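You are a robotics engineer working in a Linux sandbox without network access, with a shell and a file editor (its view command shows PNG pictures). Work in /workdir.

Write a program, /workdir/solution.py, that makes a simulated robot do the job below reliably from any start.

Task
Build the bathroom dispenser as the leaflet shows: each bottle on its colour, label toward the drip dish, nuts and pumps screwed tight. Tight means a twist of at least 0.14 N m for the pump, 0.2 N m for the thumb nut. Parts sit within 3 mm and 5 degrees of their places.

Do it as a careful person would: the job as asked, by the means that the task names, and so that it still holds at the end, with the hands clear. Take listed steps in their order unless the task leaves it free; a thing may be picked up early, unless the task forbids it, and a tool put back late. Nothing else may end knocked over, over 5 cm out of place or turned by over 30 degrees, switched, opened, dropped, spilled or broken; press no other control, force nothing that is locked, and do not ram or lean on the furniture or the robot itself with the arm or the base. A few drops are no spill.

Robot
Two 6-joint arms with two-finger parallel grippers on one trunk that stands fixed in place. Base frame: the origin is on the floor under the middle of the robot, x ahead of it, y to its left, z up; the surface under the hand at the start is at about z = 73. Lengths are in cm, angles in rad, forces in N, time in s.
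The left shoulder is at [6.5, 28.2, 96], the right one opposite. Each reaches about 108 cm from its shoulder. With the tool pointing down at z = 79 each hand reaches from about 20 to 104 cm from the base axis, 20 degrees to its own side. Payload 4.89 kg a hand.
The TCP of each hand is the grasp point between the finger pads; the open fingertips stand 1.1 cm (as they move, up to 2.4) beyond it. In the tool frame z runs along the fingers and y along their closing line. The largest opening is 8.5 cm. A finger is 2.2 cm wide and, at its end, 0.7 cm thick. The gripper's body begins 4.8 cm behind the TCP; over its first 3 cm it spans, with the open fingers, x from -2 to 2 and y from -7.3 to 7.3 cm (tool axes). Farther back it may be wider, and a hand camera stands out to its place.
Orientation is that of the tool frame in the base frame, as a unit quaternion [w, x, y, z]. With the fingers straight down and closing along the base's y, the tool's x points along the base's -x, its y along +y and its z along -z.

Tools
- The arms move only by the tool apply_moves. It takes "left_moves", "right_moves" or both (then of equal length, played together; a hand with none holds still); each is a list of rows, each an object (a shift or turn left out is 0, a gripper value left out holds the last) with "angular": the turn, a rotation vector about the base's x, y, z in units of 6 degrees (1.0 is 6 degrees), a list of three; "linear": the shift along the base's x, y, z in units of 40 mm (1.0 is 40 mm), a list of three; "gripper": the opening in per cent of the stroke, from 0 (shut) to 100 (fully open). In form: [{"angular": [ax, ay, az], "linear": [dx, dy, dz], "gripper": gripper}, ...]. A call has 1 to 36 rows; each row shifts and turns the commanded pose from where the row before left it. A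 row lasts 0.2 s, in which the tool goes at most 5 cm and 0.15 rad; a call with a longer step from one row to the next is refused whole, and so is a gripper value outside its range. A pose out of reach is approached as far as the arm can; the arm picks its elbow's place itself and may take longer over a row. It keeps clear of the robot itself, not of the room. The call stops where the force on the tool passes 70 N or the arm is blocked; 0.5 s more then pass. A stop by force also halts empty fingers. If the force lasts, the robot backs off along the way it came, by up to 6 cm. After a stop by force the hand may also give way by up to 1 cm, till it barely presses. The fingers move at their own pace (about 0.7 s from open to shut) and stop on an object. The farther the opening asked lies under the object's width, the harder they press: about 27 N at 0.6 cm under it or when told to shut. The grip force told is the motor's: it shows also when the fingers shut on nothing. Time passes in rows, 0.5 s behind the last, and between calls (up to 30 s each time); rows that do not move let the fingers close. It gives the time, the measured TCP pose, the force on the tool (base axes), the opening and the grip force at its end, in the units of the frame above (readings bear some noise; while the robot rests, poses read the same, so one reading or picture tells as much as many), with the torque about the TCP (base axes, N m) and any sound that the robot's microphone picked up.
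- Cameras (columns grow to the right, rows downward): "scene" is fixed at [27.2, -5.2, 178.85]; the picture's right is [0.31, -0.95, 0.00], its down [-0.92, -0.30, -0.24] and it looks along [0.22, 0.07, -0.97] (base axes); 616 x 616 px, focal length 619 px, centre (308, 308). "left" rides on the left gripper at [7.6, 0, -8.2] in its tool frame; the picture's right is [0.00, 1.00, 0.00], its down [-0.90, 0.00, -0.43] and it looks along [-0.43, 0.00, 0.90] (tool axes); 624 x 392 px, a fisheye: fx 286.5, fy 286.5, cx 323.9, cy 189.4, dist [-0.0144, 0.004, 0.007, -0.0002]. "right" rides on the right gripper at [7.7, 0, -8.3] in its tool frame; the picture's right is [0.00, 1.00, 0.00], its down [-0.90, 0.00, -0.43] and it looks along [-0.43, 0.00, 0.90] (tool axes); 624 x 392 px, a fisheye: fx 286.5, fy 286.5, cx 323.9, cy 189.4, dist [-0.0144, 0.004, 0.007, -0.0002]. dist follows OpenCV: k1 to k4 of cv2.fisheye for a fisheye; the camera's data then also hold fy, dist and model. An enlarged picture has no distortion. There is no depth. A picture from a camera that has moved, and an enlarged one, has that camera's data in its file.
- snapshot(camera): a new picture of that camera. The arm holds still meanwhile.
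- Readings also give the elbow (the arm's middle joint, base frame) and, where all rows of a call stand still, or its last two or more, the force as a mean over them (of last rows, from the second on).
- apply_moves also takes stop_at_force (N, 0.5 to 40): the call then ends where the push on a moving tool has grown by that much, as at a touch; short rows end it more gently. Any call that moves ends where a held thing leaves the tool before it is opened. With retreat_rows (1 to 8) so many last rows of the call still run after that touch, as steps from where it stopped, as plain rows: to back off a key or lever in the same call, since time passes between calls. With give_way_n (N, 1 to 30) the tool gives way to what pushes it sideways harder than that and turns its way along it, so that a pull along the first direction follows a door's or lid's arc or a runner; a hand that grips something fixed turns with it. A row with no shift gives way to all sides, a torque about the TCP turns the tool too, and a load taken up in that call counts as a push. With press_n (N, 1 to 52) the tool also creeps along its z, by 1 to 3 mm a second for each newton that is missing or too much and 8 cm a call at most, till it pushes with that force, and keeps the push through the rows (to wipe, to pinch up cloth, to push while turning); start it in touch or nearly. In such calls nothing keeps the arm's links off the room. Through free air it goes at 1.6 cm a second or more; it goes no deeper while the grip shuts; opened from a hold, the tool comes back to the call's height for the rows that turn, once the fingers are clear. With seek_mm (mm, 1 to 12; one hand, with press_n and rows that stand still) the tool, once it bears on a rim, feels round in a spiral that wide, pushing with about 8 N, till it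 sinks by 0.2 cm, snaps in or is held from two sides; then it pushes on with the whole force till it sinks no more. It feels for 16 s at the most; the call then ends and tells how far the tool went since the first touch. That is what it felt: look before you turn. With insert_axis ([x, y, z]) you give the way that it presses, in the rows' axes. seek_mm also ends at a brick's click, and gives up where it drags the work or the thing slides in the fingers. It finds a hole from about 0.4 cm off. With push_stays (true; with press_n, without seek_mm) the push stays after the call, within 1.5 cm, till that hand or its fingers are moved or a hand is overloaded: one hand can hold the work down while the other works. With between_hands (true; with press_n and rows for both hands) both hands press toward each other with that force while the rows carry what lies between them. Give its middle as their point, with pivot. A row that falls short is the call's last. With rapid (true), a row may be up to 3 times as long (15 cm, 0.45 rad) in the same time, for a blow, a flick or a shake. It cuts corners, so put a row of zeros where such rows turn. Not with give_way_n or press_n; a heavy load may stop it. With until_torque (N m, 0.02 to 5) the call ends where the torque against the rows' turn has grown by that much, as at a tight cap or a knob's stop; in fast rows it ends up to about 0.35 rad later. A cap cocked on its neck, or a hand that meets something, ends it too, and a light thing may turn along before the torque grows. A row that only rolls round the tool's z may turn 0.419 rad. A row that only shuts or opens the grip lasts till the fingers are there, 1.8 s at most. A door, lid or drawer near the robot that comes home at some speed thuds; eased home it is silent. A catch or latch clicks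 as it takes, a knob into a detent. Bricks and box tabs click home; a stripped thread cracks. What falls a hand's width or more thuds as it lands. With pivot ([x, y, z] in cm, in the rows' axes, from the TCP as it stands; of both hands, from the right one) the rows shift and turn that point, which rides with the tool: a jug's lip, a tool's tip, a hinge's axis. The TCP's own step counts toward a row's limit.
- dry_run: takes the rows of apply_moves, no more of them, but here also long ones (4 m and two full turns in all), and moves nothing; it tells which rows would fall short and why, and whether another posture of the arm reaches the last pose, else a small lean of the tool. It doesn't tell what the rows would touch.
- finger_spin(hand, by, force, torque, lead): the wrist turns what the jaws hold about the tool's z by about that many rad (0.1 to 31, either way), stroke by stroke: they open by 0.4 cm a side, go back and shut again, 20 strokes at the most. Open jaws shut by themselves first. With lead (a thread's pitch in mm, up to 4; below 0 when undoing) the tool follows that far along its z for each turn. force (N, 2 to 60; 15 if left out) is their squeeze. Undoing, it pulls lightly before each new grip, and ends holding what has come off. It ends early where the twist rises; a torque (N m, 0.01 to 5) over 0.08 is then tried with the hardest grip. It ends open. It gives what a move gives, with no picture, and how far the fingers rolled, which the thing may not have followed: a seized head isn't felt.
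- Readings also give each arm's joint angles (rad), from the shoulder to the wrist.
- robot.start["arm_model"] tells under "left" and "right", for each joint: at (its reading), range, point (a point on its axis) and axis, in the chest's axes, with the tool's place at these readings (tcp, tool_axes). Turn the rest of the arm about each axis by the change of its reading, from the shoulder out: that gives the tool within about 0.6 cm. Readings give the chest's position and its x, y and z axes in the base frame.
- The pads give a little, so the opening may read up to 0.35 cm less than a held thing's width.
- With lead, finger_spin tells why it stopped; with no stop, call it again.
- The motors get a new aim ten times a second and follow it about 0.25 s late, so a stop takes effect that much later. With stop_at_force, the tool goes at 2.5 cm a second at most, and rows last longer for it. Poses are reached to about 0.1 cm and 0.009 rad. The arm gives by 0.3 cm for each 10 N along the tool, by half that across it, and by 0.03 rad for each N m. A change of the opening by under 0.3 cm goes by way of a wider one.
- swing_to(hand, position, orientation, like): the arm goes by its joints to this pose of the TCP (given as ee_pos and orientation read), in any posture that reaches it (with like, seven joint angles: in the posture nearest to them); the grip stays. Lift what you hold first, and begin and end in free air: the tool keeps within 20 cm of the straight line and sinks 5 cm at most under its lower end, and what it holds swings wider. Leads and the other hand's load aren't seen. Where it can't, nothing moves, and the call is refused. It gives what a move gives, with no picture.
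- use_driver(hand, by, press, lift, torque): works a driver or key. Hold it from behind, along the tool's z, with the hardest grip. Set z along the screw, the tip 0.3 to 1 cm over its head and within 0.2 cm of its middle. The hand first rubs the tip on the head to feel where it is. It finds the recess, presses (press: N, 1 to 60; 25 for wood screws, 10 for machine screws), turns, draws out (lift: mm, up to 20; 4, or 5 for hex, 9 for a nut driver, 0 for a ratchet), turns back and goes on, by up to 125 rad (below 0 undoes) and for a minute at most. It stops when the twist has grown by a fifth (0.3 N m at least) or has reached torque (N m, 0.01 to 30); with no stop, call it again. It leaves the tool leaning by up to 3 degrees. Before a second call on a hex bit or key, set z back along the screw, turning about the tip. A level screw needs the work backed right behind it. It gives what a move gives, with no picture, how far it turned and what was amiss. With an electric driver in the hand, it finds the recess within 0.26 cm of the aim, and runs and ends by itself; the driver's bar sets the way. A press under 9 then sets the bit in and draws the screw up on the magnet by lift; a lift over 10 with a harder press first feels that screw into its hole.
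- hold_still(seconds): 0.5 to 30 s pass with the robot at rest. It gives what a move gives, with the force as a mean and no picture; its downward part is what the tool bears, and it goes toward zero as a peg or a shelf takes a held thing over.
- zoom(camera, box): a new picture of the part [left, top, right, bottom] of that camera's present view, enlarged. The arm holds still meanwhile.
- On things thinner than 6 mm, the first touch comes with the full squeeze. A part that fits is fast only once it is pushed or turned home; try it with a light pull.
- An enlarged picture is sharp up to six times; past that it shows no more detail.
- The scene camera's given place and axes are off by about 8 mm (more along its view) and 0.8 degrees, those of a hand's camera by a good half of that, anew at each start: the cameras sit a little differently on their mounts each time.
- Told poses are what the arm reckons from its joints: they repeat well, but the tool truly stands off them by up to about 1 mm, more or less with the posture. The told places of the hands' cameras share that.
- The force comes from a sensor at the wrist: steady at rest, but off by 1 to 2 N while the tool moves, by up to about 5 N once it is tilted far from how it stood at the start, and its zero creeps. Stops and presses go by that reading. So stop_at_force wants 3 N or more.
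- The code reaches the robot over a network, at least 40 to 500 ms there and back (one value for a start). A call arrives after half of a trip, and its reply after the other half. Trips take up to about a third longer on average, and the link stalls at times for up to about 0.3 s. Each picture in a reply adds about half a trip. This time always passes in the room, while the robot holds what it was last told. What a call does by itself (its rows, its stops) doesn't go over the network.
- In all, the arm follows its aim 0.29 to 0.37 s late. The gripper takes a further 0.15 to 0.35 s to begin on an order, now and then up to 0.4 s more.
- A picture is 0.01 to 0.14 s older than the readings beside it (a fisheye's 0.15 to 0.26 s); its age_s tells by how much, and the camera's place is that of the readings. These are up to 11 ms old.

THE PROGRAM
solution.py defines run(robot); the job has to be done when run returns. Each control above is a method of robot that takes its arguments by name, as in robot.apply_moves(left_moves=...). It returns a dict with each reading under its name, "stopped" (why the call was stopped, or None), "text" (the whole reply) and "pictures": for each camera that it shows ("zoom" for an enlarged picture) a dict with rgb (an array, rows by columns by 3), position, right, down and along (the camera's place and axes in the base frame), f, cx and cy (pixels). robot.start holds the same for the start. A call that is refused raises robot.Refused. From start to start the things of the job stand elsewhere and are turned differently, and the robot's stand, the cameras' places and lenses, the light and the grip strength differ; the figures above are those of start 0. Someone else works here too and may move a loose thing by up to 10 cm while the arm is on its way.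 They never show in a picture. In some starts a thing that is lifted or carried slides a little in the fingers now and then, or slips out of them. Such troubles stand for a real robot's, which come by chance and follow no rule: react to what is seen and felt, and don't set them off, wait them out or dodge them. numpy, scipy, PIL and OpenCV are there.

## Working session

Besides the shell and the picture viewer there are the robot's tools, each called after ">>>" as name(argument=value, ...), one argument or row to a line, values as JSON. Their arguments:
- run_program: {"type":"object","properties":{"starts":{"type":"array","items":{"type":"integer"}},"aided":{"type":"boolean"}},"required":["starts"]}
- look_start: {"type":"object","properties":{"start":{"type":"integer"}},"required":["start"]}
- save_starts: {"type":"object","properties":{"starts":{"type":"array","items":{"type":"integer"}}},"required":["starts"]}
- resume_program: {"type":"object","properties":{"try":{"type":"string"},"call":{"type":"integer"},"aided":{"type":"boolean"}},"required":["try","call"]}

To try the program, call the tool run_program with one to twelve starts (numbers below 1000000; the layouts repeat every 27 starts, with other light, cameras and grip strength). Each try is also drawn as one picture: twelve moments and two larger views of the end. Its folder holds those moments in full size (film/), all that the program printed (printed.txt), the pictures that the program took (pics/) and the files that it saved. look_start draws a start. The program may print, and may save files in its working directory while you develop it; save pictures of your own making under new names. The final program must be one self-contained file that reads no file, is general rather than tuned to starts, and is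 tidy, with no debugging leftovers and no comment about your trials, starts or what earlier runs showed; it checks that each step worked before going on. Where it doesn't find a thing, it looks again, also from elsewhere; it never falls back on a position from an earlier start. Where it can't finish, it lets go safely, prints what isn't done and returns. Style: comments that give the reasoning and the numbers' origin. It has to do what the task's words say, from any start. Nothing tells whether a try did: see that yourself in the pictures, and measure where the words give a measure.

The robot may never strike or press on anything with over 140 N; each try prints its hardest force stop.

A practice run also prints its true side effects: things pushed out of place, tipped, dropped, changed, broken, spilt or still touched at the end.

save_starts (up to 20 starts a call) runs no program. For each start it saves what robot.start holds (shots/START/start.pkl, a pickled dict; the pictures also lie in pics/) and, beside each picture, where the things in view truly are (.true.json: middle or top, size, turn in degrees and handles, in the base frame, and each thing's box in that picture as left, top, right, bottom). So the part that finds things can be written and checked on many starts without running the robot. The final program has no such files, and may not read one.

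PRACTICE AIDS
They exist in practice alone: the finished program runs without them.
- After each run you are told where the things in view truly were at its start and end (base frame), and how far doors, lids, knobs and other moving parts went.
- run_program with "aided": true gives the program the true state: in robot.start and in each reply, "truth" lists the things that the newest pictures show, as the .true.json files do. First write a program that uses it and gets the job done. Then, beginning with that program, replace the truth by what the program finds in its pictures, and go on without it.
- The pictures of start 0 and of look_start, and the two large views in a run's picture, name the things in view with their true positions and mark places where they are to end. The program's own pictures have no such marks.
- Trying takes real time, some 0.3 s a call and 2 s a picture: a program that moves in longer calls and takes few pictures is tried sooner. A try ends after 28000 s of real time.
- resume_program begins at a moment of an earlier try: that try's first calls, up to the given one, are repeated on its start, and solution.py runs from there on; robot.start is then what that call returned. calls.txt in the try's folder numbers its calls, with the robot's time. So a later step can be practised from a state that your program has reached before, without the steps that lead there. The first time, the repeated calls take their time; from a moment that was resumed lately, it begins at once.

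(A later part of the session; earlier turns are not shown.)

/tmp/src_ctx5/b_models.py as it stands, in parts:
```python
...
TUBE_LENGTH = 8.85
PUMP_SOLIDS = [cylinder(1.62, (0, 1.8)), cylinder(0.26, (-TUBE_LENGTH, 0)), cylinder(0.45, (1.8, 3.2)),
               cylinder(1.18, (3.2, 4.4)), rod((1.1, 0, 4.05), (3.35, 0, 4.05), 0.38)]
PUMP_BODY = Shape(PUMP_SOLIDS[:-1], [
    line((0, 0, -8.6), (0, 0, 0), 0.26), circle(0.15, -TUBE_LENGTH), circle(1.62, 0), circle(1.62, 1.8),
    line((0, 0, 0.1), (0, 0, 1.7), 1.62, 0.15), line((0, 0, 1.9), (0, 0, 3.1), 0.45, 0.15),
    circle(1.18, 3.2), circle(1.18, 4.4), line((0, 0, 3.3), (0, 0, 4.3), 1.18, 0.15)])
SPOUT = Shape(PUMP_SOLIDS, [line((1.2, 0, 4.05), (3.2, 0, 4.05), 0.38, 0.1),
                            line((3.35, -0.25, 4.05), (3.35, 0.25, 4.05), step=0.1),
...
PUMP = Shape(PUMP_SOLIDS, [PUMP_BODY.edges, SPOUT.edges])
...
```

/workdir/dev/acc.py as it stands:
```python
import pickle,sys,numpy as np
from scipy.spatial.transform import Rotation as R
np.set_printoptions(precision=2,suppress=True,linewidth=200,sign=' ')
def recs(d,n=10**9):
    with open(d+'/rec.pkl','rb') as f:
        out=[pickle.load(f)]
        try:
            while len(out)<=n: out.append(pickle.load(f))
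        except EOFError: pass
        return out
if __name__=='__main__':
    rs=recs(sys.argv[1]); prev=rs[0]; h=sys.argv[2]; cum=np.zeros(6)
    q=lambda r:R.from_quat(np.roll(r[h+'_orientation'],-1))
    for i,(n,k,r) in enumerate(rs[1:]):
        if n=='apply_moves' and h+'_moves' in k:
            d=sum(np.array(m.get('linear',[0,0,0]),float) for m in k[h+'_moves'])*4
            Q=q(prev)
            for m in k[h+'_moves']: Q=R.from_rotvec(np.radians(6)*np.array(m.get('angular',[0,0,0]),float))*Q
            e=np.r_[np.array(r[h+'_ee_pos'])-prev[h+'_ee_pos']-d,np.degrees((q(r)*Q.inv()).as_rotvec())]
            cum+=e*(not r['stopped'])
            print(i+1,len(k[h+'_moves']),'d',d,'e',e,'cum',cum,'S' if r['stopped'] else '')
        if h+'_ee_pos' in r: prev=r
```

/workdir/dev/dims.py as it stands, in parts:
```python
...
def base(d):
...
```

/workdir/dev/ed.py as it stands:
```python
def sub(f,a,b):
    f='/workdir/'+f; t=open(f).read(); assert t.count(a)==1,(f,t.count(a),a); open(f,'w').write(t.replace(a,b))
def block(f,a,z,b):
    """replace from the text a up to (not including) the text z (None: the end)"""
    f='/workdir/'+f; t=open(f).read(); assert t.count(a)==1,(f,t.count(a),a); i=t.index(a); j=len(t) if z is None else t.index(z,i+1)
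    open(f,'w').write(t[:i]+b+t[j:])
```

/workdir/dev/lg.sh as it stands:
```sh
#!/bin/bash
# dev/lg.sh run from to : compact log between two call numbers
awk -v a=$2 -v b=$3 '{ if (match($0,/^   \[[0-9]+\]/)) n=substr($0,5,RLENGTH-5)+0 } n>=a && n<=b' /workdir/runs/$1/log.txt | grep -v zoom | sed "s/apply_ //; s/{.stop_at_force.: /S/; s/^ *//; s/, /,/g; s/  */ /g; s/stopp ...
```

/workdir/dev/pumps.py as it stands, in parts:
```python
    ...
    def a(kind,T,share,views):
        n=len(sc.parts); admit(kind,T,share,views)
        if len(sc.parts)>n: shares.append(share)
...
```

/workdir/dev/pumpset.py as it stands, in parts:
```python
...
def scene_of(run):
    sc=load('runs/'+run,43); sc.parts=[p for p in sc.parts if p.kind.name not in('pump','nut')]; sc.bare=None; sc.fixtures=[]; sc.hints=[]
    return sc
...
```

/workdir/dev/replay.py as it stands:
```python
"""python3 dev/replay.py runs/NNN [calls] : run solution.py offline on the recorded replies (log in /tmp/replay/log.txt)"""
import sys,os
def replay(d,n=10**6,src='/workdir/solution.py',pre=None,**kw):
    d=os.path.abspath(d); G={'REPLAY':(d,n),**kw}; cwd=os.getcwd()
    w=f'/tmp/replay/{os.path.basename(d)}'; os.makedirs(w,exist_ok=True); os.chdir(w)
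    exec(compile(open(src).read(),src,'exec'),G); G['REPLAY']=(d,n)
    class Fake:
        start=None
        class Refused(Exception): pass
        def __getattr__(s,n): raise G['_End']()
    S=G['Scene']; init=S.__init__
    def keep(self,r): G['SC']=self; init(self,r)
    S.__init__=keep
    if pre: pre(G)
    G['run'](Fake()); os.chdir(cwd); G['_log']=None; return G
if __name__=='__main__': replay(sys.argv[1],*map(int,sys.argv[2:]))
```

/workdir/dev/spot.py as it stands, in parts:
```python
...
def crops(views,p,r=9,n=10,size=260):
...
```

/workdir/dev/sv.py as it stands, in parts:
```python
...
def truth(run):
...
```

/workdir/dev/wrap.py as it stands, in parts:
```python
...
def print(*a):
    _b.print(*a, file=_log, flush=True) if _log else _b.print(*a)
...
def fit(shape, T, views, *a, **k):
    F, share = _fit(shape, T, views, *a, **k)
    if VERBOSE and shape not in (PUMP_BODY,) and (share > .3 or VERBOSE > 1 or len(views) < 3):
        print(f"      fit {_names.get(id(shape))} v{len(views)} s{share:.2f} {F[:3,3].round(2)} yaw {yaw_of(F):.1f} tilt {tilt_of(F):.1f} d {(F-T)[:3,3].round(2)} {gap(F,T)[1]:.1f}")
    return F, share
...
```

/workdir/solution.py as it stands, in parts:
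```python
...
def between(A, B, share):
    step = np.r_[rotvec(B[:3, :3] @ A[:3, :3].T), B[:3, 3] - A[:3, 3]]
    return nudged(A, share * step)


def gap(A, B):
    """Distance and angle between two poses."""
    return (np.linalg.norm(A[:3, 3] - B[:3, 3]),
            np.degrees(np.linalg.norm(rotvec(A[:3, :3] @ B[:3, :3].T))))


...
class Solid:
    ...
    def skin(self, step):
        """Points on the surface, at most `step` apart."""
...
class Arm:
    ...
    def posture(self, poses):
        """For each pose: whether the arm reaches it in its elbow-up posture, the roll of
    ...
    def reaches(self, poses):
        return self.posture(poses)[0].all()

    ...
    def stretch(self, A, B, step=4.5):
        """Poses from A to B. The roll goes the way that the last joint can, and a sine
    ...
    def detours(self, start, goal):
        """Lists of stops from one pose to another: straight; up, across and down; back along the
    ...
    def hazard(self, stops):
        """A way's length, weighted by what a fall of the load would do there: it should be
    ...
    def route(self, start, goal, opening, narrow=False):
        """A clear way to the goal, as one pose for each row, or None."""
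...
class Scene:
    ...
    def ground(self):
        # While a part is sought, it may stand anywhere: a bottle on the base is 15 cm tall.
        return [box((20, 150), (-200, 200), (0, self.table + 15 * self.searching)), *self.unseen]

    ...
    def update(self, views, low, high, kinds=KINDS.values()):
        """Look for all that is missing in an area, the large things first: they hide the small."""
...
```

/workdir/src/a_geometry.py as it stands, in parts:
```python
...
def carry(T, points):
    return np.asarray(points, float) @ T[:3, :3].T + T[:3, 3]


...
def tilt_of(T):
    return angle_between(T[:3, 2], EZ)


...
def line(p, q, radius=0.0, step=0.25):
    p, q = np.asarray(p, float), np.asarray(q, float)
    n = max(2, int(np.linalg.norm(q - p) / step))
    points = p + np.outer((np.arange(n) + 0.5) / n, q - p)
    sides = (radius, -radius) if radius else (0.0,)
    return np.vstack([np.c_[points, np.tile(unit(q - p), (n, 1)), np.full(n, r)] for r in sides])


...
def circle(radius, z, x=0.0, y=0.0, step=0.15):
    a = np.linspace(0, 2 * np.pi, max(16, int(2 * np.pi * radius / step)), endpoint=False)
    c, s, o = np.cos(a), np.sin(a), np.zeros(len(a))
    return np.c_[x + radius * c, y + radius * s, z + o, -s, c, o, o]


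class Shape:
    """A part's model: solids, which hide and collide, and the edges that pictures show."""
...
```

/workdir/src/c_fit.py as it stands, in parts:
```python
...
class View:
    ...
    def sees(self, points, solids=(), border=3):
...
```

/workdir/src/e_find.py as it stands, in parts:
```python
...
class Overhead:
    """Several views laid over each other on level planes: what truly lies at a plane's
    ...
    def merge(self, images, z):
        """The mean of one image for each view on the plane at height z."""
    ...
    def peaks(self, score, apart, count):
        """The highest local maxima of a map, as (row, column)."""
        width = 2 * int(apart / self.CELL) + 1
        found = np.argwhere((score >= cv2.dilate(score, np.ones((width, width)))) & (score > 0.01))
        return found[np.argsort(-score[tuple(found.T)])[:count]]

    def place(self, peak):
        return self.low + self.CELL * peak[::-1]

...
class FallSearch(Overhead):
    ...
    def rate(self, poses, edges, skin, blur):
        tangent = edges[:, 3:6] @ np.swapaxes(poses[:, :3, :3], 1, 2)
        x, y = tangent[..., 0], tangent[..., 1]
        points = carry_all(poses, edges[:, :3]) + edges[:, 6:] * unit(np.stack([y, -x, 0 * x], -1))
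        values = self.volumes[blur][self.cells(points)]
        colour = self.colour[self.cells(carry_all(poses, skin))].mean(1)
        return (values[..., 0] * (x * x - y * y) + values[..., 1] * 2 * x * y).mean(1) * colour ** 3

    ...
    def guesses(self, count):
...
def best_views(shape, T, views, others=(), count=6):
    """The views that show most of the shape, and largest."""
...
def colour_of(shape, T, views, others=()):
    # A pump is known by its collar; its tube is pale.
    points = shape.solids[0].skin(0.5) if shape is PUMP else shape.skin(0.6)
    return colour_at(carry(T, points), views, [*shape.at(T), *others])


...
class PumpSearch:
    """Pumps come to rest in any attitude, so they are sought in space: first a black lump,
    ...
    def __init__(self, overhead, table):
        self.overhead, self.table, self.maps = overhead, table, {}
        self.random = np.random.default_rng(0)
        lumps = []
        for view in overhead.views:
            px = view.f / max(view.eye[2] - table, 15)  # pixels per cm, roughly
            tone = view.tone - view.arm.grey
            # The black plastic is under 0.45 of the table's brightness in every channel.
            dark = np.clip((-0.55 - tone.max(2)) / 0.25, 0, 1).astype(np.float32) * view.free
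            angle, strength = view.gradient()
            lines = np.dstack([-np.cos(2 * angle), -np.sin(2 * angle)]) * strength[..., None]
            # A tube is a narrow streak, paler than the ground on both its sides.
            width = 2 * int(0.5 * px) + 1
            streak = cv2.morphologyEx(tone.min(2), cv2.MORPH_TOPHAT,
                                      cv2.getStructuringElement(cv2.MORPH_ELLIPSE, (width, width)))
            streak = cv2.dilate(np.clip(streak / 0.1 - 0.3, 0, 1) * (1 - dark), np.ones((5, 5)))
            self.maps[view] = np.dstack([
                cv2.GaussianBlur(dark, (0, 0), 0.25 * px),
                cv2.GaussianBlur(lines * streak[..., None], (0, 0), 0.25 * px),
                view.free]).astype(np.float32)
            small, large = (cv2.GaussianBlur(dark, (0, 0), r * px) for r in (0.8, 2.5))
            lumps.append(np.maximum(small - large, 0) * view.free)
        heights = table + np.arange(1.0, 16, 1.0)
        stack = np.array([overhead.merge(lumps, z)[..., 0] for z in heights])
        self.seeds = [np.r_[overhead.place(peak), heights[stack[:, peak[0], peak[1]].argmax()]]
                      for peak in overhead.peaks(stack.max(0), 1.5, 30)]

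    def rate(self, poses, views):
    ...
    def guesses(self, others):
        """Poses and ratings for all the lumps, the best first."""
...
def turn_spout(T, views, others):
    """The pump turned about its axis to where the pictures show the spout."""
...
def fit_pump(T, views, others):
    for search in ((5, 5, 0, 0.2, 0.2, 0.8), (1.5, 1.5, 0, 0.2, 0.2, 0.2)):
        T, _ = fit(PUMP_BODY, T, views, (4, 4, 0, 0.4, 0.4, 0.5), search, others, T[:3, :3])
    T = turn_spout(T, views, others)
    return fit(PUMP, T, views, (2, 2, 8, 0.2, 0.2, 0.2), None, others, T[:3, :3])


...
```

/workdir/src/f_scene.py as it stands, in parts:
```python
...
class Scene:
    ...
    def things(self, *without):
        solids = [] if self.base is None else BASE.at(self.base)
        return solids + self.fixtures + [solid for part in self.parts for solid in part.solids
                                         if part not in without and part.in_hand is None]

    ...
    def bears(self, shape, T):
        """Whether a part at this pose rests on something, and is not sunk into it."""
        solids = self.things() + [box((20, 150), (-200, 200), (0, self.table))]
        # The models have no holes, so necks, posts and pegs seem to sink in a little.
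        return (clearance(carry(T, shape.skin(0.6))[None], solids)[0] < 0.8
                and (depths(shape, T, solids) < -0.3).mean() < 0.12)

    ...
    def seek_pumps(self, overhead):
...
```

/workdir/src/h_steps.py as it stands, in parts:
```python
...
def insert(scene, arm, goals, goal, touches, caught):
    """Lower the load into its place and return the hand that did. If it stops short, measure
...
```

```bash
cd /workdir; cat dev/ed.py; python3 - <<'E'
import sys; sys.path.insert(0,'dev')
from ed import *
sub('src/b_models.py','''PUMP_BODY = Shape(PUMP_SOLIDS[:-1], [
    line((0, 0, -8.6), (0, 0, 0), 0.26), circle(0.15, -TUBE_LENGTH), circle(1.62, 0), circle(1.62, 1.8),
    line((0, 0, 0.1), (0, 0, 1.7), 1.62, 0.15), line((0, 0, 1.9), (0, 0, 3.1), 0.45, 0.15),
    circle(1.18, 3.2), circle(1.18, 4.4), line((0, 0, 3.3), (0, 0, 4.3), 1.18, 0.15)])
''','''PUMP_TOP = Shape(PUMP_SOLIDS[:-1], [
    circle(1.62, 0), circle(1.62, 1.8), line((0, 0, 0.1), (0, 0, 1.7), 1.62, 0.15),
    line((0, 0, 1.9), (0, 0, 3.1), 0.45, 0.15),
    circle(1.18, 3.2), circle(1.18, 4.4), line((0, 0, 3.3), (0, 0, 4.3), 1.18, 0.15)])
PUMP_BODY = Shape(PUMP_SOLIDS[:-1], [line((0, 0, -8.6), (0, 0, 0), 0.26), circle(0.15, -TUBE_LENGTH), PUMP_TOP.edges])
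''')
sub('src/e_find.py','''    for search in ((5, 5, 0, 0.2, 0.2, 0.8), (1.5, 1.5, 0, 0.2, 0.2, 0.2)):
        T, _ = fit(PUMP_BODY, T, views, (4, 4, 0, 0.4, 0.4, 0.5), search, others, T[:3, :3])
    T = turn_spout(T, views, others)
''','''    """First the place of collar and head, then the tube's direction, then the spout's."""
    for _ in range(2):
        for shape, search in ((PUMP_TOP, (0, 0, 0, 0.9, 0.9, 0.9)), (PUMP_BODY, (11, 11, 0, 0.1, 0.1, 0.1)),
                              (PUMP_BODY, (1.5, 1.5, 0, 0.2, 0.2, 0.2))):
            T, share = fit(shape, T, views, (4, 4, 0, 0.4, 0.4, 0.5), search, others, T[:3, :3])
        if not 0.35 < share < 0.6:  # in between, a second round from the better start may help
            break
    T = turn_spout(T, views, others)
''')
sub('src/e_find.py','''            small, large = (cv2.GaussianBlur(dark, (0, 0), r * px) for r in (0.8, 2.5))
            lumps.append(np.maximum(small - large, 0) * view.free)
        heights = table + np.arange(1.0, 16, 1.0)
        stack = np.array([overhead.merge(lumps, z)[..., 0] for z in heights])
        self.seeds = [np.r_[overhead.place(peak), heights[stack[:, peak[0], peak[1]].argmax()]]
                      for peak in overhead.peaks(stack.max(0), 1.5, 30)]
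''','''            darks.append(dark)
        heights = table + np.arange(1.0, 16, 1.0)
        stack = np.array([self.lumps(overhead.merge(darks, z)[..., 0]) for z in heights])
        self.seeds = [np.r_[overhead.place(peak), heights[stack[:, peak[0], peak[1]].argmax()]]
                      for peak in overhead.peaks(stack.max(0), 1.5, 30)]

    @staticmethod
    def lumps(dark):
        """What is dark for less than 8 cm each way, unlike the floor and the gap between the tables."""
        n = int(8 / Overhead.CELL)
        short = [cv2.morphologyEx(dark, cv2.MORPH_TOPHAT, np.ones(size)) for size in ((1, n), (n, 1))]
        return cv2.GaussianBlur(np.minimum(*short), (0, 0), 0.8 / Overhead.CELL)
''')
sub('src/e_find.py','        lumps = []\n','        darks = []\n')
E
cat > dev/pp.sh <<'E'
#!/bin/bash
# dev/pp.sh script args... : run a script on two halves of the recorded surveys
export OMP_NUM_THREADS=1
R=($(ls -d runs/${PAT:-02[456]}_start*/state43.pkl | cut -d/ -f2)); n=${#R[@]}
python3 $1 ${R[@]:0:n/2} > /tmp/a.txt 2>&1 & python3 $1 ${R[@]:n/2} > /tmp/b.txt 2>&1; wait; cat /tmp/a.txt /tmp/b.txt
E
chmod +x dev/pp.sh; dev/pp.sh dev/pumps.py | paste - -
```

```text
def sub(f,a,b):
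    f='/workdir/'+f; t=open(f).read(); assert t.count(a)==1,(f,t.count(a),a); open(f,'w').write(t.replace(a,b))
def block(f,a,z,b):
    """replace from the text a up to (not including) the text z (None: the end)"""
    f='/workdir/'+f; t=open(f).read(); assert t.count(a)==1,(f,t.count(a),a); i=t.index(a); j=len(t) if z is None else t.index(z,i+1)
    open(f,'w').write(t[:i]+b+t[j:])
4/10 0.62/0.4 0.61/0.2 MISS  [2.0] 10s	4/12 0.68/0.2 0.67/0.1 0.69/0.1   7s
4/14 0.57/0.2 0.57/0.3 0.55/0.6!!   7s	4/18 0.68/0.1 0.70/0.2 0.74/0.1   7s
4/20 0.72/0.1 0.76/0.1 0.74/0.2   6s	4/24 0.60/0.1 0.57/0.9!! 0.50/0.1   10s
4/26 0.69/0.1 0.65/0.0 MISS  [60.0] 11s	4/3 0.56/0.2 0.66/0.4 0.63/0.2   7s
4/6 0.55/0.3 0.55/0.4 MISS  [2.0, 18.0] 11s	4/9 0.66/0.3 0.71/0.2 0.70/0.2   6s
5/0 0.64/0.1 0.65/0.2 0.67/0.2   6s	5/11 0.64/0.1 0.71/0.2 0.66/0.1   6s
5/13 0.69/0.1 0.70/0.2 0.70/0.2   6s	5/17 0.65/0.2 0.69/0.2 0.70/0.2   6s
5/2 0.67/0.2 0.73/0.1 0.70/0.3   6s	5/21 0.71/0.1 0.67/0.1 0.70/0.1   7s
5/4 0.67/0.1 0.65/0.2 0.73/0.9!!   6s	5/7 0.67/0.1 0.68/0.2 0.53/0.8!!   6s
6/1 0.69/0.1 0.69/0.1 0.51/0.0   6s	6/15 0.69/0.1 0.64/0.2 0.69/0.4   7s
6/16 0.68/0.1 0.69/0.1 MISS  [1.0] 10s	6/19 0.68/0.1 0.70/0.1 0.71/0.2   6s
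6/20 0.73/0.1 0.77/0.2 0.78/0.1   7s	6/22 0.70/0.2 0.77/0.1 0.75/0.1   6s
6/23 0.57/0.2 0.63/0.2 MISS  [] 8s	6/25 0.67/0.1 0.68/0.1 0.74/0.1   6s
6/5 0.71/0.2 0.61/0.7!! 0.75/0.2   6s	6/8 0.58/0.1 0.54/0.3 MISS  [4.0, 22.0] 10s
```

```bash
cd /workdir; cat > /tmp/t5.py <<'E'
import sys; sys.path.insert(0,'dev')
from pumpset import *
rows=[]
for run in sys.argv[1:]:
    sc=scene_of(run); tr=[]
    for t in truth(run):
        if t['name']=='pump' and all(np.linalg.norm(np.array(t['centre'])-o['centre'])>2 for o in tr): tr.append(t)
    oh=Overhead(sc.first_views,sc.base[:3, 3] + sc.LOW, sc.base[:3, 3] + sc.HIGH); others=sc.things()
    sc.seek_pumps(oh); have=[p.middle for p in sc.parts if p.kind.name=='pump']
    ps=PumpSearch(oh,sc.table); gs=ps.guesses(others)
    for t in tr:
        c=np.array(t['centre'])
        if any(np.linalg.norm(c-m)<2 for m in have): continue
        print(run,c,t['tilt'],t['yaw'],'seeds',[(i,s.round(1).tolist()) for i,s in enumerate(ps.seeds) if np.linalg.norm((s-c)[:2])<5])
        vs=[v for v in sc.first_views if v.sees(c[None],others)[0]]
        rows.append(crops(vs,c,9,5,200))
        for i,(T,r) in enumerate(gs):
            if np.linalg.norm(carry(T,PUMP.middle)-c)<5:
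                vs=best_views(PUMP,T,oh.views,others); F,s=fit_pump(T,vs,others); print('    ->',i,round(r,2),carry(T,PUMP.middle)-c,round(s,2),len(vs),(carry(F,PUMP.middle)-c),round(tilt_of(F)),sc.bears(PUMP,F),colour_of(PUMP,F,vs,others))
cv2.imwrite('dev/v.png',np.vstack(rows))
E
python3 /tmp/t5.py 024_start26 026_start23 026_start8 026_start16 024_start6
```

```text
024_start26 [ 64.1 -37.2  80.1] 7 -111.0 seeds [(5, [64.6, -38.0, 84.0])]
    -> 4 0.25 [ 3.78  1.17  0.18] 0.29 4 [ 4.12  0.31 -0.39] 46 True [-0.01  0.09 -0.42]
026_start23 [45.9 -5.6 73.8] 90 -33.0 seeds [(21, [46.8, -6.0, 84.9])]
026_start8 [ 78.1 -23.9  74.4] 90 -88.0 seeds []
    -> 1 0.47 [-0.4  -0.04  2.15] 0.35 4 [ 0.4   0.71  3.75] 67 True [-0.    0.06 -0.79]
026_start16 [ 49.  -14.2  74.4] 90 174.0 seeds []
024_start6 [ 83.2 -40.   75.1] 100 151.0 seeds [(1, [87.0, -38.3, 73.8]), (11, [83.4, -40.7, 84.8])]
    -> 2 0.47 [ 0.74  0.02  0.13] 0.49 3 [-0.19 -0.15 -0.22] 98 True [-0.01  0.05 -0.88]
```

View /workdir/dev/v.png

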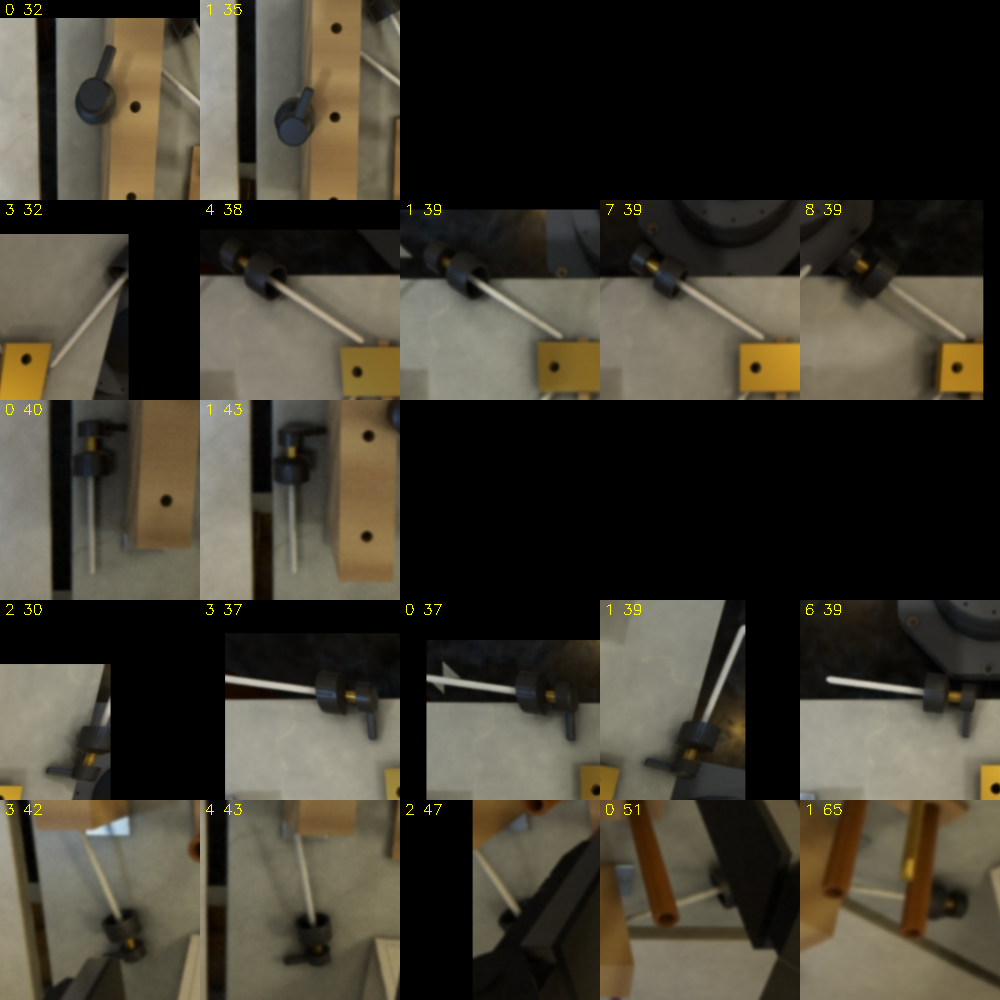

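```bash
cd /workdir; python3 - <<'E'
import sys; sys.path.insert(0,'dev')
from ed import *
block('src/e_find.py','''            darks.append(dark)
''','''    def rate(self, poses, views):''','''            small, large = (cv2.GaussianBlur(dark, (0, 0), r * px) for r in (0.8, 2.5))
            darks.append(np.dstack([dark, np.maximum(small - large, 0) * view.free]))
        heights = table + np.arange(1.0, 16, 1.0)
        stack, self.seeds = np.array([overhead.merge(darks, z) for z in heights]), []
        # One measure is the better beside the gap between the tables, the other against the floor.
        for lumps in (np.array([self.short(layer) for layer in stack[..., 0]]), stack[..., 1]):
            for peak in overhead.peaks(lumps.max(0), 1.5, 30):
                seed = np.r_[overhead.place(peak), heights[lumps[:, peak[0], peak[1]].argmax()]]
                if all(np.linalg.norm(seed - other) > 1.2 for other in self.seeds):
                    self.seeds.append(seed)

    @staticmethod
    def short(dark):
        """What is dark for less than 8 cm each way."""
        n = int(8 / Overhead.CELL)
        rest = [cv2.morphologyEx(dark, cv2.MORPH_TOPHAT, np.ones(size)) for size in ((1, n), (n, 1))]
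        return cv2.GaussianBlur(np.minimum(*rest), (0, 0), 0.8 / Overhead.CELL)

''')
E
dev/pp.sh dev/pumps.py | grep -E "MISS|!!" | paste - -
```

```text
4/10 0.62/0.4 0.61/0.2 MISS  [2.0, 2.0] 13s	4/14 0.57/0.2 0.57/0.3 0.55/0.6!!   8s
4/20 0.72/0.1 0.76/0.1 MISS  [36.0, 8.0] 11s	4/24 0.60/0.1 0.57/1.2!! 0.50/0.1   10s
4/26 0.69/0.1 0.65/0.0 MISS  [60.0] 12s	4/6 0.55/0.3 0.55/0.4 MISS  [2.0, 16.0] 12s
5/7 0.67/0.1 0.68/0.2 0.53/0.8!!   8s	6/23 0.57/1.6!! 0.57/0.2 0.63/0.2   9s
6/5 0.71/0.2 0.61/0.7!! 0.75/0.2   9s	6/8 0.58/0.1 0.54/0.3 MISS  [4.0, 22.0] 13s
```

```bash
cd /workdir; dev/lg.sh 026_start19 59 149 200 | cut -c1-150 | grep -v "^fit" | head -75; python3 - <<'E'
import sys; sys.path.insert(0,'dev')
from acc import recs
last=None
for i,r in enumerate(recs('runs/026_start19')):
    if i==0: continue
    for t in r[2].get('truth',[]):
        if t['name']=='flask handle' and (t['centre'],t['yaw'])!=last: last=(t['centre'],t['yaw']); print(i,last)
E
```

```text
The dish sits 0.6 mm and 0.3 degrees off its place.
STATE dish 59
[60] 140s l n12 p[78.09,30.57,95.21] F[1.4,0.4,-2.0] Tz0.07 op8.53/0.1 
[62] 143s l n11 p[67.24,47.94,94.26] F[-0.6,-1.0,-1.2] Tz-0.04 op8.53/0.1 
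[64] 148s l n14 p[65.98,33.89,89.78] F[-0.1,0.7,0.0] Tz-0.03 op6.44/0.0 
[66] 152s l n16 S7.0} p[66.18,34.01,82.65] F[-0.6,0.1,0.7] Tz-0.01 op6.44/0.0 
[67] 154s l n1 p[66.18,34.0,82.65] F[-0.7,-0.6,0.7] Tz-0.02 op4.61/27.6 
[68] 156s l n4 S25} p[66.16,34.01,84.22] F[-0.6,0.2,-2.1] Tz-0.03 op4.61/27.4 
[69] 157s l n1 p[66.16,34.02,84.67] F[-0.1,-0.5,-2.2] Tz-0.02 op4.61/27.7 
[70] 167s l n36 p[58.62,21.14,108.1] F[-0.5,0.5,0.2] Tz-0.01 op0.0/22.5 stopped in row 33 (left hand): the held thing left the tool; the commanded pos
! Trying again,since the left arm was stopped in row 33 (left hand): the held thing left the tool.
[71] 170s l n10 p[47.37,17.26,103.07] F[-0.4,0.2,1.2] Tz-0.02 op8.53/0.1 
[73] 176s l n22 p[61.27,4.44,106.41] F[-0.7,0.4,0.5] Tz-0.01 op8.53/0.0 
[75] 183s l n30 p[52.58,36.44,110.42] F[-1.4,0.0,1.6] Tz0.08 op8.53/0.1 
[76] 186s r n11 p[47.39,-5.09,103.05] F[-0.1,-0.8,0.1] Tz0.02 op8.53/0.0 
[78] 189s r n11 p[52.57,-24.36,110.57] F[-0.5,0.1,-0.2] Tz-0.02 op8.53/0.0 
[79] 193s l n16 p[55.92,21.05,104.33] F[0.2,0.1,-1.6] Tz-0.05 op8.53/0.1 
[81] 196s l n9 p[77.83,21.05,104.52] F[-0.2,0.6,-0.9] Tz-0.04 op8.53/0.0 
[83] 217s l n11 p[47.39,17.3,103.06] F[-0.2,0.1,1.2] Tz-0.01 op8.53/0.0 
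[85] 221s l n11 p[55.94,21.14,104.39] F[0.3,-0.2,-0.6] Tz-0.06 op8.53/0.0 
[87] 224s l n9 p[77.82,21.05,104.45] F[0.0,0.0,-1.9] Tz-0.05 op8.53/0.0 
[89] 227s l n9 p[77.94,43.06,104.48] F[-0.1,0.0,-1.7] Tz-0.04 op8.53/0.0 
[91] 230s l n9 p[55.87,43.03,104.42] F[0.1,-0.8,-1.3] Tz-0.07 op8.53/0.1 
[93] 252s l n4 p[57.46,40.58,105.04] F[-0.2,0.0,-0.9] Tz-0.05 op8.53/0.0 
[95] 255s l n9 p[61.46,26.96,94.37] F[1.9,0.4,-1.1] Tz0.11 op8.53/0.1 
[97] 259s l n10 p[70.65,36.5,92.87] F[2.0,0.4,-3.1] Tz-0.03 op8.53/0.0 
[99] 264s l n14 p[44.62,35.26,93.7] F[0.0,0.2,0.9] Tz0.0 op8.53/0.1 
[101] 273s l n17 p[58.4,38.28,87.21] F[-0.4,0.3,0.1] Tz0.0 op6.4/0.1 
[103] 277s l n16 S7.0} p[58.1,38.77,80.34] F[0.0,-0.4,0.8] Tz-0.02 op6.4/0.0 
[104] 279s l n1 p[58.1,38.77,80.34] F[-0.1,-0.2,1.2] Tz-0.01 op4.61/27.5 
[105] 281s l n4 S25} p[58.07,38.78,81.89] F[-0.2,-0.2,-2.9] Tz-0.02 op4.61/27.7 
[106] 282s l n1 p[58.09,38.78,82.3] F[-0.4,0.7,-2.3] Tz-0.04 op4.61/28.0 
[107] 289s l n27 p[63.71,3.05,104.18] F[-0.8,-1.0,-3.9] Tz-0.01 op4.61/28.0 
[110] 292s l n3 p[63.71,3.04,104.13] F[-0.8,-0.6,-3.6] Tz0.0 op4.61/27.5 
[111] 294s r n10 p[62.91,-2.83,101.33] F[0.3,0.5,0.4] Tz0.1 op6.44/0.0 
[113] 299s r n17 S7.0} p[61.44,3.5,97.92] F[0.4,0.2,0.4] Tz0.11 op6.44/0.0 
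[114] 302s r n1 p[61.49,3.31,98.0] F[0.1,-3.6,-0.2] Tz0.23 op5.17/24.3 
[115] 305s r n1 p[61.48,3.16,97.96] F[0.7,0.6,0.2] Tz0.13 op6.36/0.0 
[116] 306s r n5 p[62.9,-2.43,101.38] F[0.0,0.8,0.3] Tz0.07 op6.36/0.0 
! Trying again,since the right hand missed the bottle.
[117] 311s r n10 p[52.55,-24.3,110.63] F[-0.1,0.1,-0.1] Tz0.01 op8.53/0.0 
[118] 317s l n21 p[60.57,30.01,84.79] F[-0.4,1.0,1.0] Tz-0.06 op4.61/27.8 
[121] 319s l n3 p[60.58,30.0,84.7] F[0.5,0.9,1.4] Tz-0.06 op4.61/27.5 
[122] 321s l n7 S7.0} p[60.53,29.97,82.7] F[1.1,1.3,3.5] Tz-0.1 op4.61/27.6 STOP7
[123] 323s l n1 p[60.53,29.96,82.71] F[-0.2,1.2,3.9] Tz-0.07 op5.56/0.0 
[124] 325s l n7 p[54.47,29.95,86.25] F[0.4,1.6,4.0] Tz-0.14 op5.56/0.1 
[125] 328s l n9 p[49.76,29.93,95.37] F[-0.9,0.2,2.0] Tz0.0 op8.53/0.1 
[127] 331s l n10 p[64.42,33.93,98.28] F[-0.4,-1.3,-2.1] Tz-0.13 op8.53/0.1 
[129] 334s l n10 p[64.45,20.32,96.1] F[1.0,1.3,-1.5] Tz0.13 op8.53/0.0 
[131] 340s l n16 p[60.96,30.02,89.79] F[-0.8,0.1,0.1] Tz-0.01 op6.44/0.0 
[133] 344s l n16 S7.0} p[60.96,30.18,82.74] F[-0.7,0.4,0.2] Tz-0.01 op6.44/0.1 
[134] 346s l n1 p[60.97,30.19,82.74] F[-0.4,0.2,0.2] Tz-0.02 op4.61/28.0 
[135] 348s l n4 S25} p[60.97,30.21,84.23] F[-0.7,0.3,-1.3] Tz-0.03 op4.61/27.5 
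[136] 349s l n1 p[60.96,30.22,84.73] F[-0.8,0.3,-2.6] Tz-0.02 op4.61/27.5 
[137] 359s l n36 p[63.73,0.0,87.69] F[-1.1,0.5,-1.8] Tz-0.01 op4.61/27.9 
[138] 360s l n2 p[63.72,0.01,87.73] F[-0.4,0.3,-1.9] Tz-0.02 op4.61/28.1 
[141] 362s l n3 p[63.7,-0.09,87.89] F[-0.8,0.2,-2.5] Tz0.0 op4.61/28.3 
[142] 366s l n13 S7.0} p[63.6,-0.15,84.76] F[-2.3,0.4,3.5] Tz0.04 op4.61/27.7 
[143] 368s l n1 p[63.59,-0.15,84.76] F[-0.7,0.0,0.5] Tz-0.01 op5.47/0.0 
[144] 370s l n7 p[63.59,-0.0,91.47] F[-0.8,-0.2,0.5] Tz-0.01 op5.47/0.1 
[147] 375s l n14 p[52.54,36.37,110.52] F[-1.6,-0.2,0.8] Tz0.08 op8.53/0.0 
[148] 378s r n13 p[43.4,2.57,101.17] F[0.6,-1.1,0.1] Tz0.01 op8.53/0.0 
The bottle sits 0.9 mm and 0.7 degrees off its place.
STATE bottle 149
1 ([58.5, 53.8, 78.8], -90.0)
70 ([58.3, 54.7, 78.8], -83.0)
```

```bash
cd /workdir; cp runs/026_start15/solution.py /tmp/sol026.py 2>/dev/null || cp solution.py /tmp/sol026.py; cat > /tmp/t6.py <<'E'
import sys; sys.path.insert(0,'dev')
from replay import replay
import numpy as np
def pre(G):
    A=G['Arm']; route=A.route
    def r(self,start,goal,opening,narrow=False):
        if self.load is not None:
            globals().update({k:v for k,v in G.items() if not k.startswith('_') and k!='print'})
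            solids = self.scene.ground() + self.scene.things() + self.other.solids()
            load = carry(self.load.in_hand, self.load.shape.skin(0.8))
            ends = self.room([start, goal], opening, solids, load); print('ends',ends,start[:3,3],goal[:3,3],self.posture([start,goal])[1])
            for stops in self.detours(start, goal)[:22]:
                legs = [self.stretch(a, b) for a, b in zip(stops, stops[1:]) if max(gap(a, b)) > 0.01]
                poses = [T for leg in legs for T in leg + leg[-1:]][:-1] or [goal]
                fine = np.array([between(a, b, s) for a, b in zip([start, *poses], poses) for s in (0.5, 1)])
                near = [end - 0.1 + 0.25 * np.linalg.norm(fine[:, :3, 3] - T[:3, 3], axis=1) for end, T in zip(ends, (start, goal))]
                room = self.room(fine, opening, solids, load); bad=room < np.minimum(2.0, np.minimum(*near))
                print(round(self.hazard(stops)),len(stops),round(max(T[2,3] for T in stops)),self.reaches(fine),bad.sum(),room[bad].min().round(1) if bad.any() else '',fine[bad][room[bad].argmin()][:3,3] if bad.any() else '')
        return route(self,start,goal,opening,narrow)
    A.route=r
replay('runs/026_start15',66,src='/tmp/sol026.py',pre=pre)
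E
python3 /tmp/t6.py
```

```text
ends [2.06 2.31] [72.47 54.52 78.01] [52.49 16.05 80.95] [-36.81  75.16]
43 2 81 True 30 -2.2 [63.56 37.38 79.32]
47 4 81 True 30 -2.2 [63.56 37.38 79.32]
56 6 81 True 60 -2.0 [59.02 28.63 79.51]
56 4 81 True 30 -2.1 [63.56 37.38 80.95]
58 6 81 True 54 -2.0 [61.32 33.05 80.95]
65 4 81 True 25 -2.0 [56.35 38.25 80.95]
78 6 86 True 46 -2.0 [59.02 28.63 79.51]
80 4 81 True 36 -2.0 [70.28 31.4  80.95]
86 6 86 True 47 -1.9 [65.92 41.92 79.51]
93 4 90 True 22 -1.2 [60.85 32.14 84.74]
93 4 86 True 23 -1.0 [64.1  38.42 85.95]
95 4 86 True 20 -0.8 [54.28 34.64 85.95]
99 4 93 True 21 -1.6 [63.55 37.4  84.67]
104 6 91 True 40 -2.0 [59.02 28.63 79.51]
117 4 86 True 32 -0.9 [72.   35.06 85.95]
119 6 91 True 35 -1.9 [65.92 41.92 79.51]
133 4 91 True 6 0.7 [52.25 31.11 90.95]
135 4 91 True 8 0.7 [57.75 26.19 90.95]
140 4 93 True 5 1.7 [59.25 29.13 91.95]
142 4 81 True 22 -1.9 [46.86 38.63 80.95]
159 4 91 True 15 -0.2 [58.07 12.93 87.6 ]
173 4 86 True 13 -0.9 [45.88 37.17 85.95]
ends [2.17 2.31] [52.5  16.03 80.97] [52.42 15.99 81.05] [74.9  74.88]
2 2 81 True 0  
7 4 81 True 0  
7 4 81 True 0  
15 6 82 True 0  
15 6 82 True 0  
22 4 86 True 0  
24 4 81 True 0  
27 6 86 True 0  
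27 6 86 True 0  
28 4 81 True 17 -0.2 [58.68 12.58 81.03]
34 4 86 True 0  
38 4 86 True 17 -0.3 [58.08 12.91 84.34]
43 4 91 True 0  
47 6 91 True 0  
48 6 91 True 0  
49 4 93 True 0  
50 4 93 True 0  
51 4 91 True 0  
52 4 93 True 0  
55 4 91 True 17 -0.3 [58.08 12.91 87.67]
74 4 97 True 0  
81 4 97 True 0  
ends [1.92 1.78] [63.59 35.54 84.55] [58.6   9.97 87.62] [  13.56 -108.78]
42 2 88 True 29 -0.1 [61.46 24.65 85.85]
48 4 88 True 29 -0.1 [61.46 24.65 85.85]
57 4 88 True 25 -0.0 [61.64 25.57 87.62]
60 6 88 True 44 0.1 [60.44 19.4  86.05]
61 6 88 True 42 0.1 [61.59 25.32 86.05]
72 4 88 True 43 -1.5 [55.48 34.69 87.62]
84 6 93 True 14 0.1 [60.44 19.4  86.05]
89 6 93 True 19 0.1 [61.59 25.32 86.05]
90 4 88 True 25 -2.0 [69.51 16.38 87.62]
90 4 93 True 8 0.1 [61.82 26.5  92.62]
92 4 97 True 8 0.1 [61.81 26.51 93.39]
97 4 93 True 23 -0.6 [56.45 36.34 91.93]
101 4 100 True 10 0.1 [61.82 26.49 89.88]
112 4 88 True 29 -2.0 [52.75 36.76 86.44]
114 6 98 True 14 0.1 [60.44 19.4  86.05]
119 4 93 True 15 -1.0 [69.74 17.45 92.62]
123 6 98 True 23 0.1 [61.59 25.32 86.05]
129 4 98 True 6 0.8 [61.82 26.5  97.62]
131 4 98 True 10 1.1 [58.54 36.11 93.  ]
134 4 100 True 7 0.8 [61.81 26.5  97.63]
136 4 93 True 22 -2.0 [52.75 36.76 89.53]
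154 5 109 True 6 -0.1 [60.79 27.77 96.7 ]
ends [1.92 2.  ] [63.59 35.54 84.55] [61.94 44.   84.62] [ 13.56 -14.01]
14 2 85 True 11 1.9 [63.44 36.3  84.55]
19 4 85 True 11 1.9 [63.44 36.3  84.55]
20 4 85 True 11 2.0 [63.44 36.3  84.62]
30 6 86 True 15 2.0 [62.93 38.93 84.62]
30 6 86 True 14 2.0 [62.43 41.47 84.62]
39 4 85 True 25 -1.5 [55.12 39.33 84.62]
42 4 90 True 0  
45 6 90 True 0  
46 6 90 True 0  
47 4 85 True 29 1.9 [64.88 35.4  84.55]
53 4 90 True 23 -1.5 [55.12 39.33 89.62]
62 4 97 True 0  
62 4 97 True 0  
63 4 90 True 0  
68 4 85 True 41 -2.0 [52.75 36.76 84.59]
69 4 95 True 0  
70 6 95 True 0  
72 6 95 True 0  
76 4 95 True 17 -0.3 [55.42 38.02 94.62]
81 4 97 True 0  
84 4 90 True 21 -2.0 [52.75 36.76 87.68]
87 4 95 True 0  
real 30 cpu 40 mem 486
```

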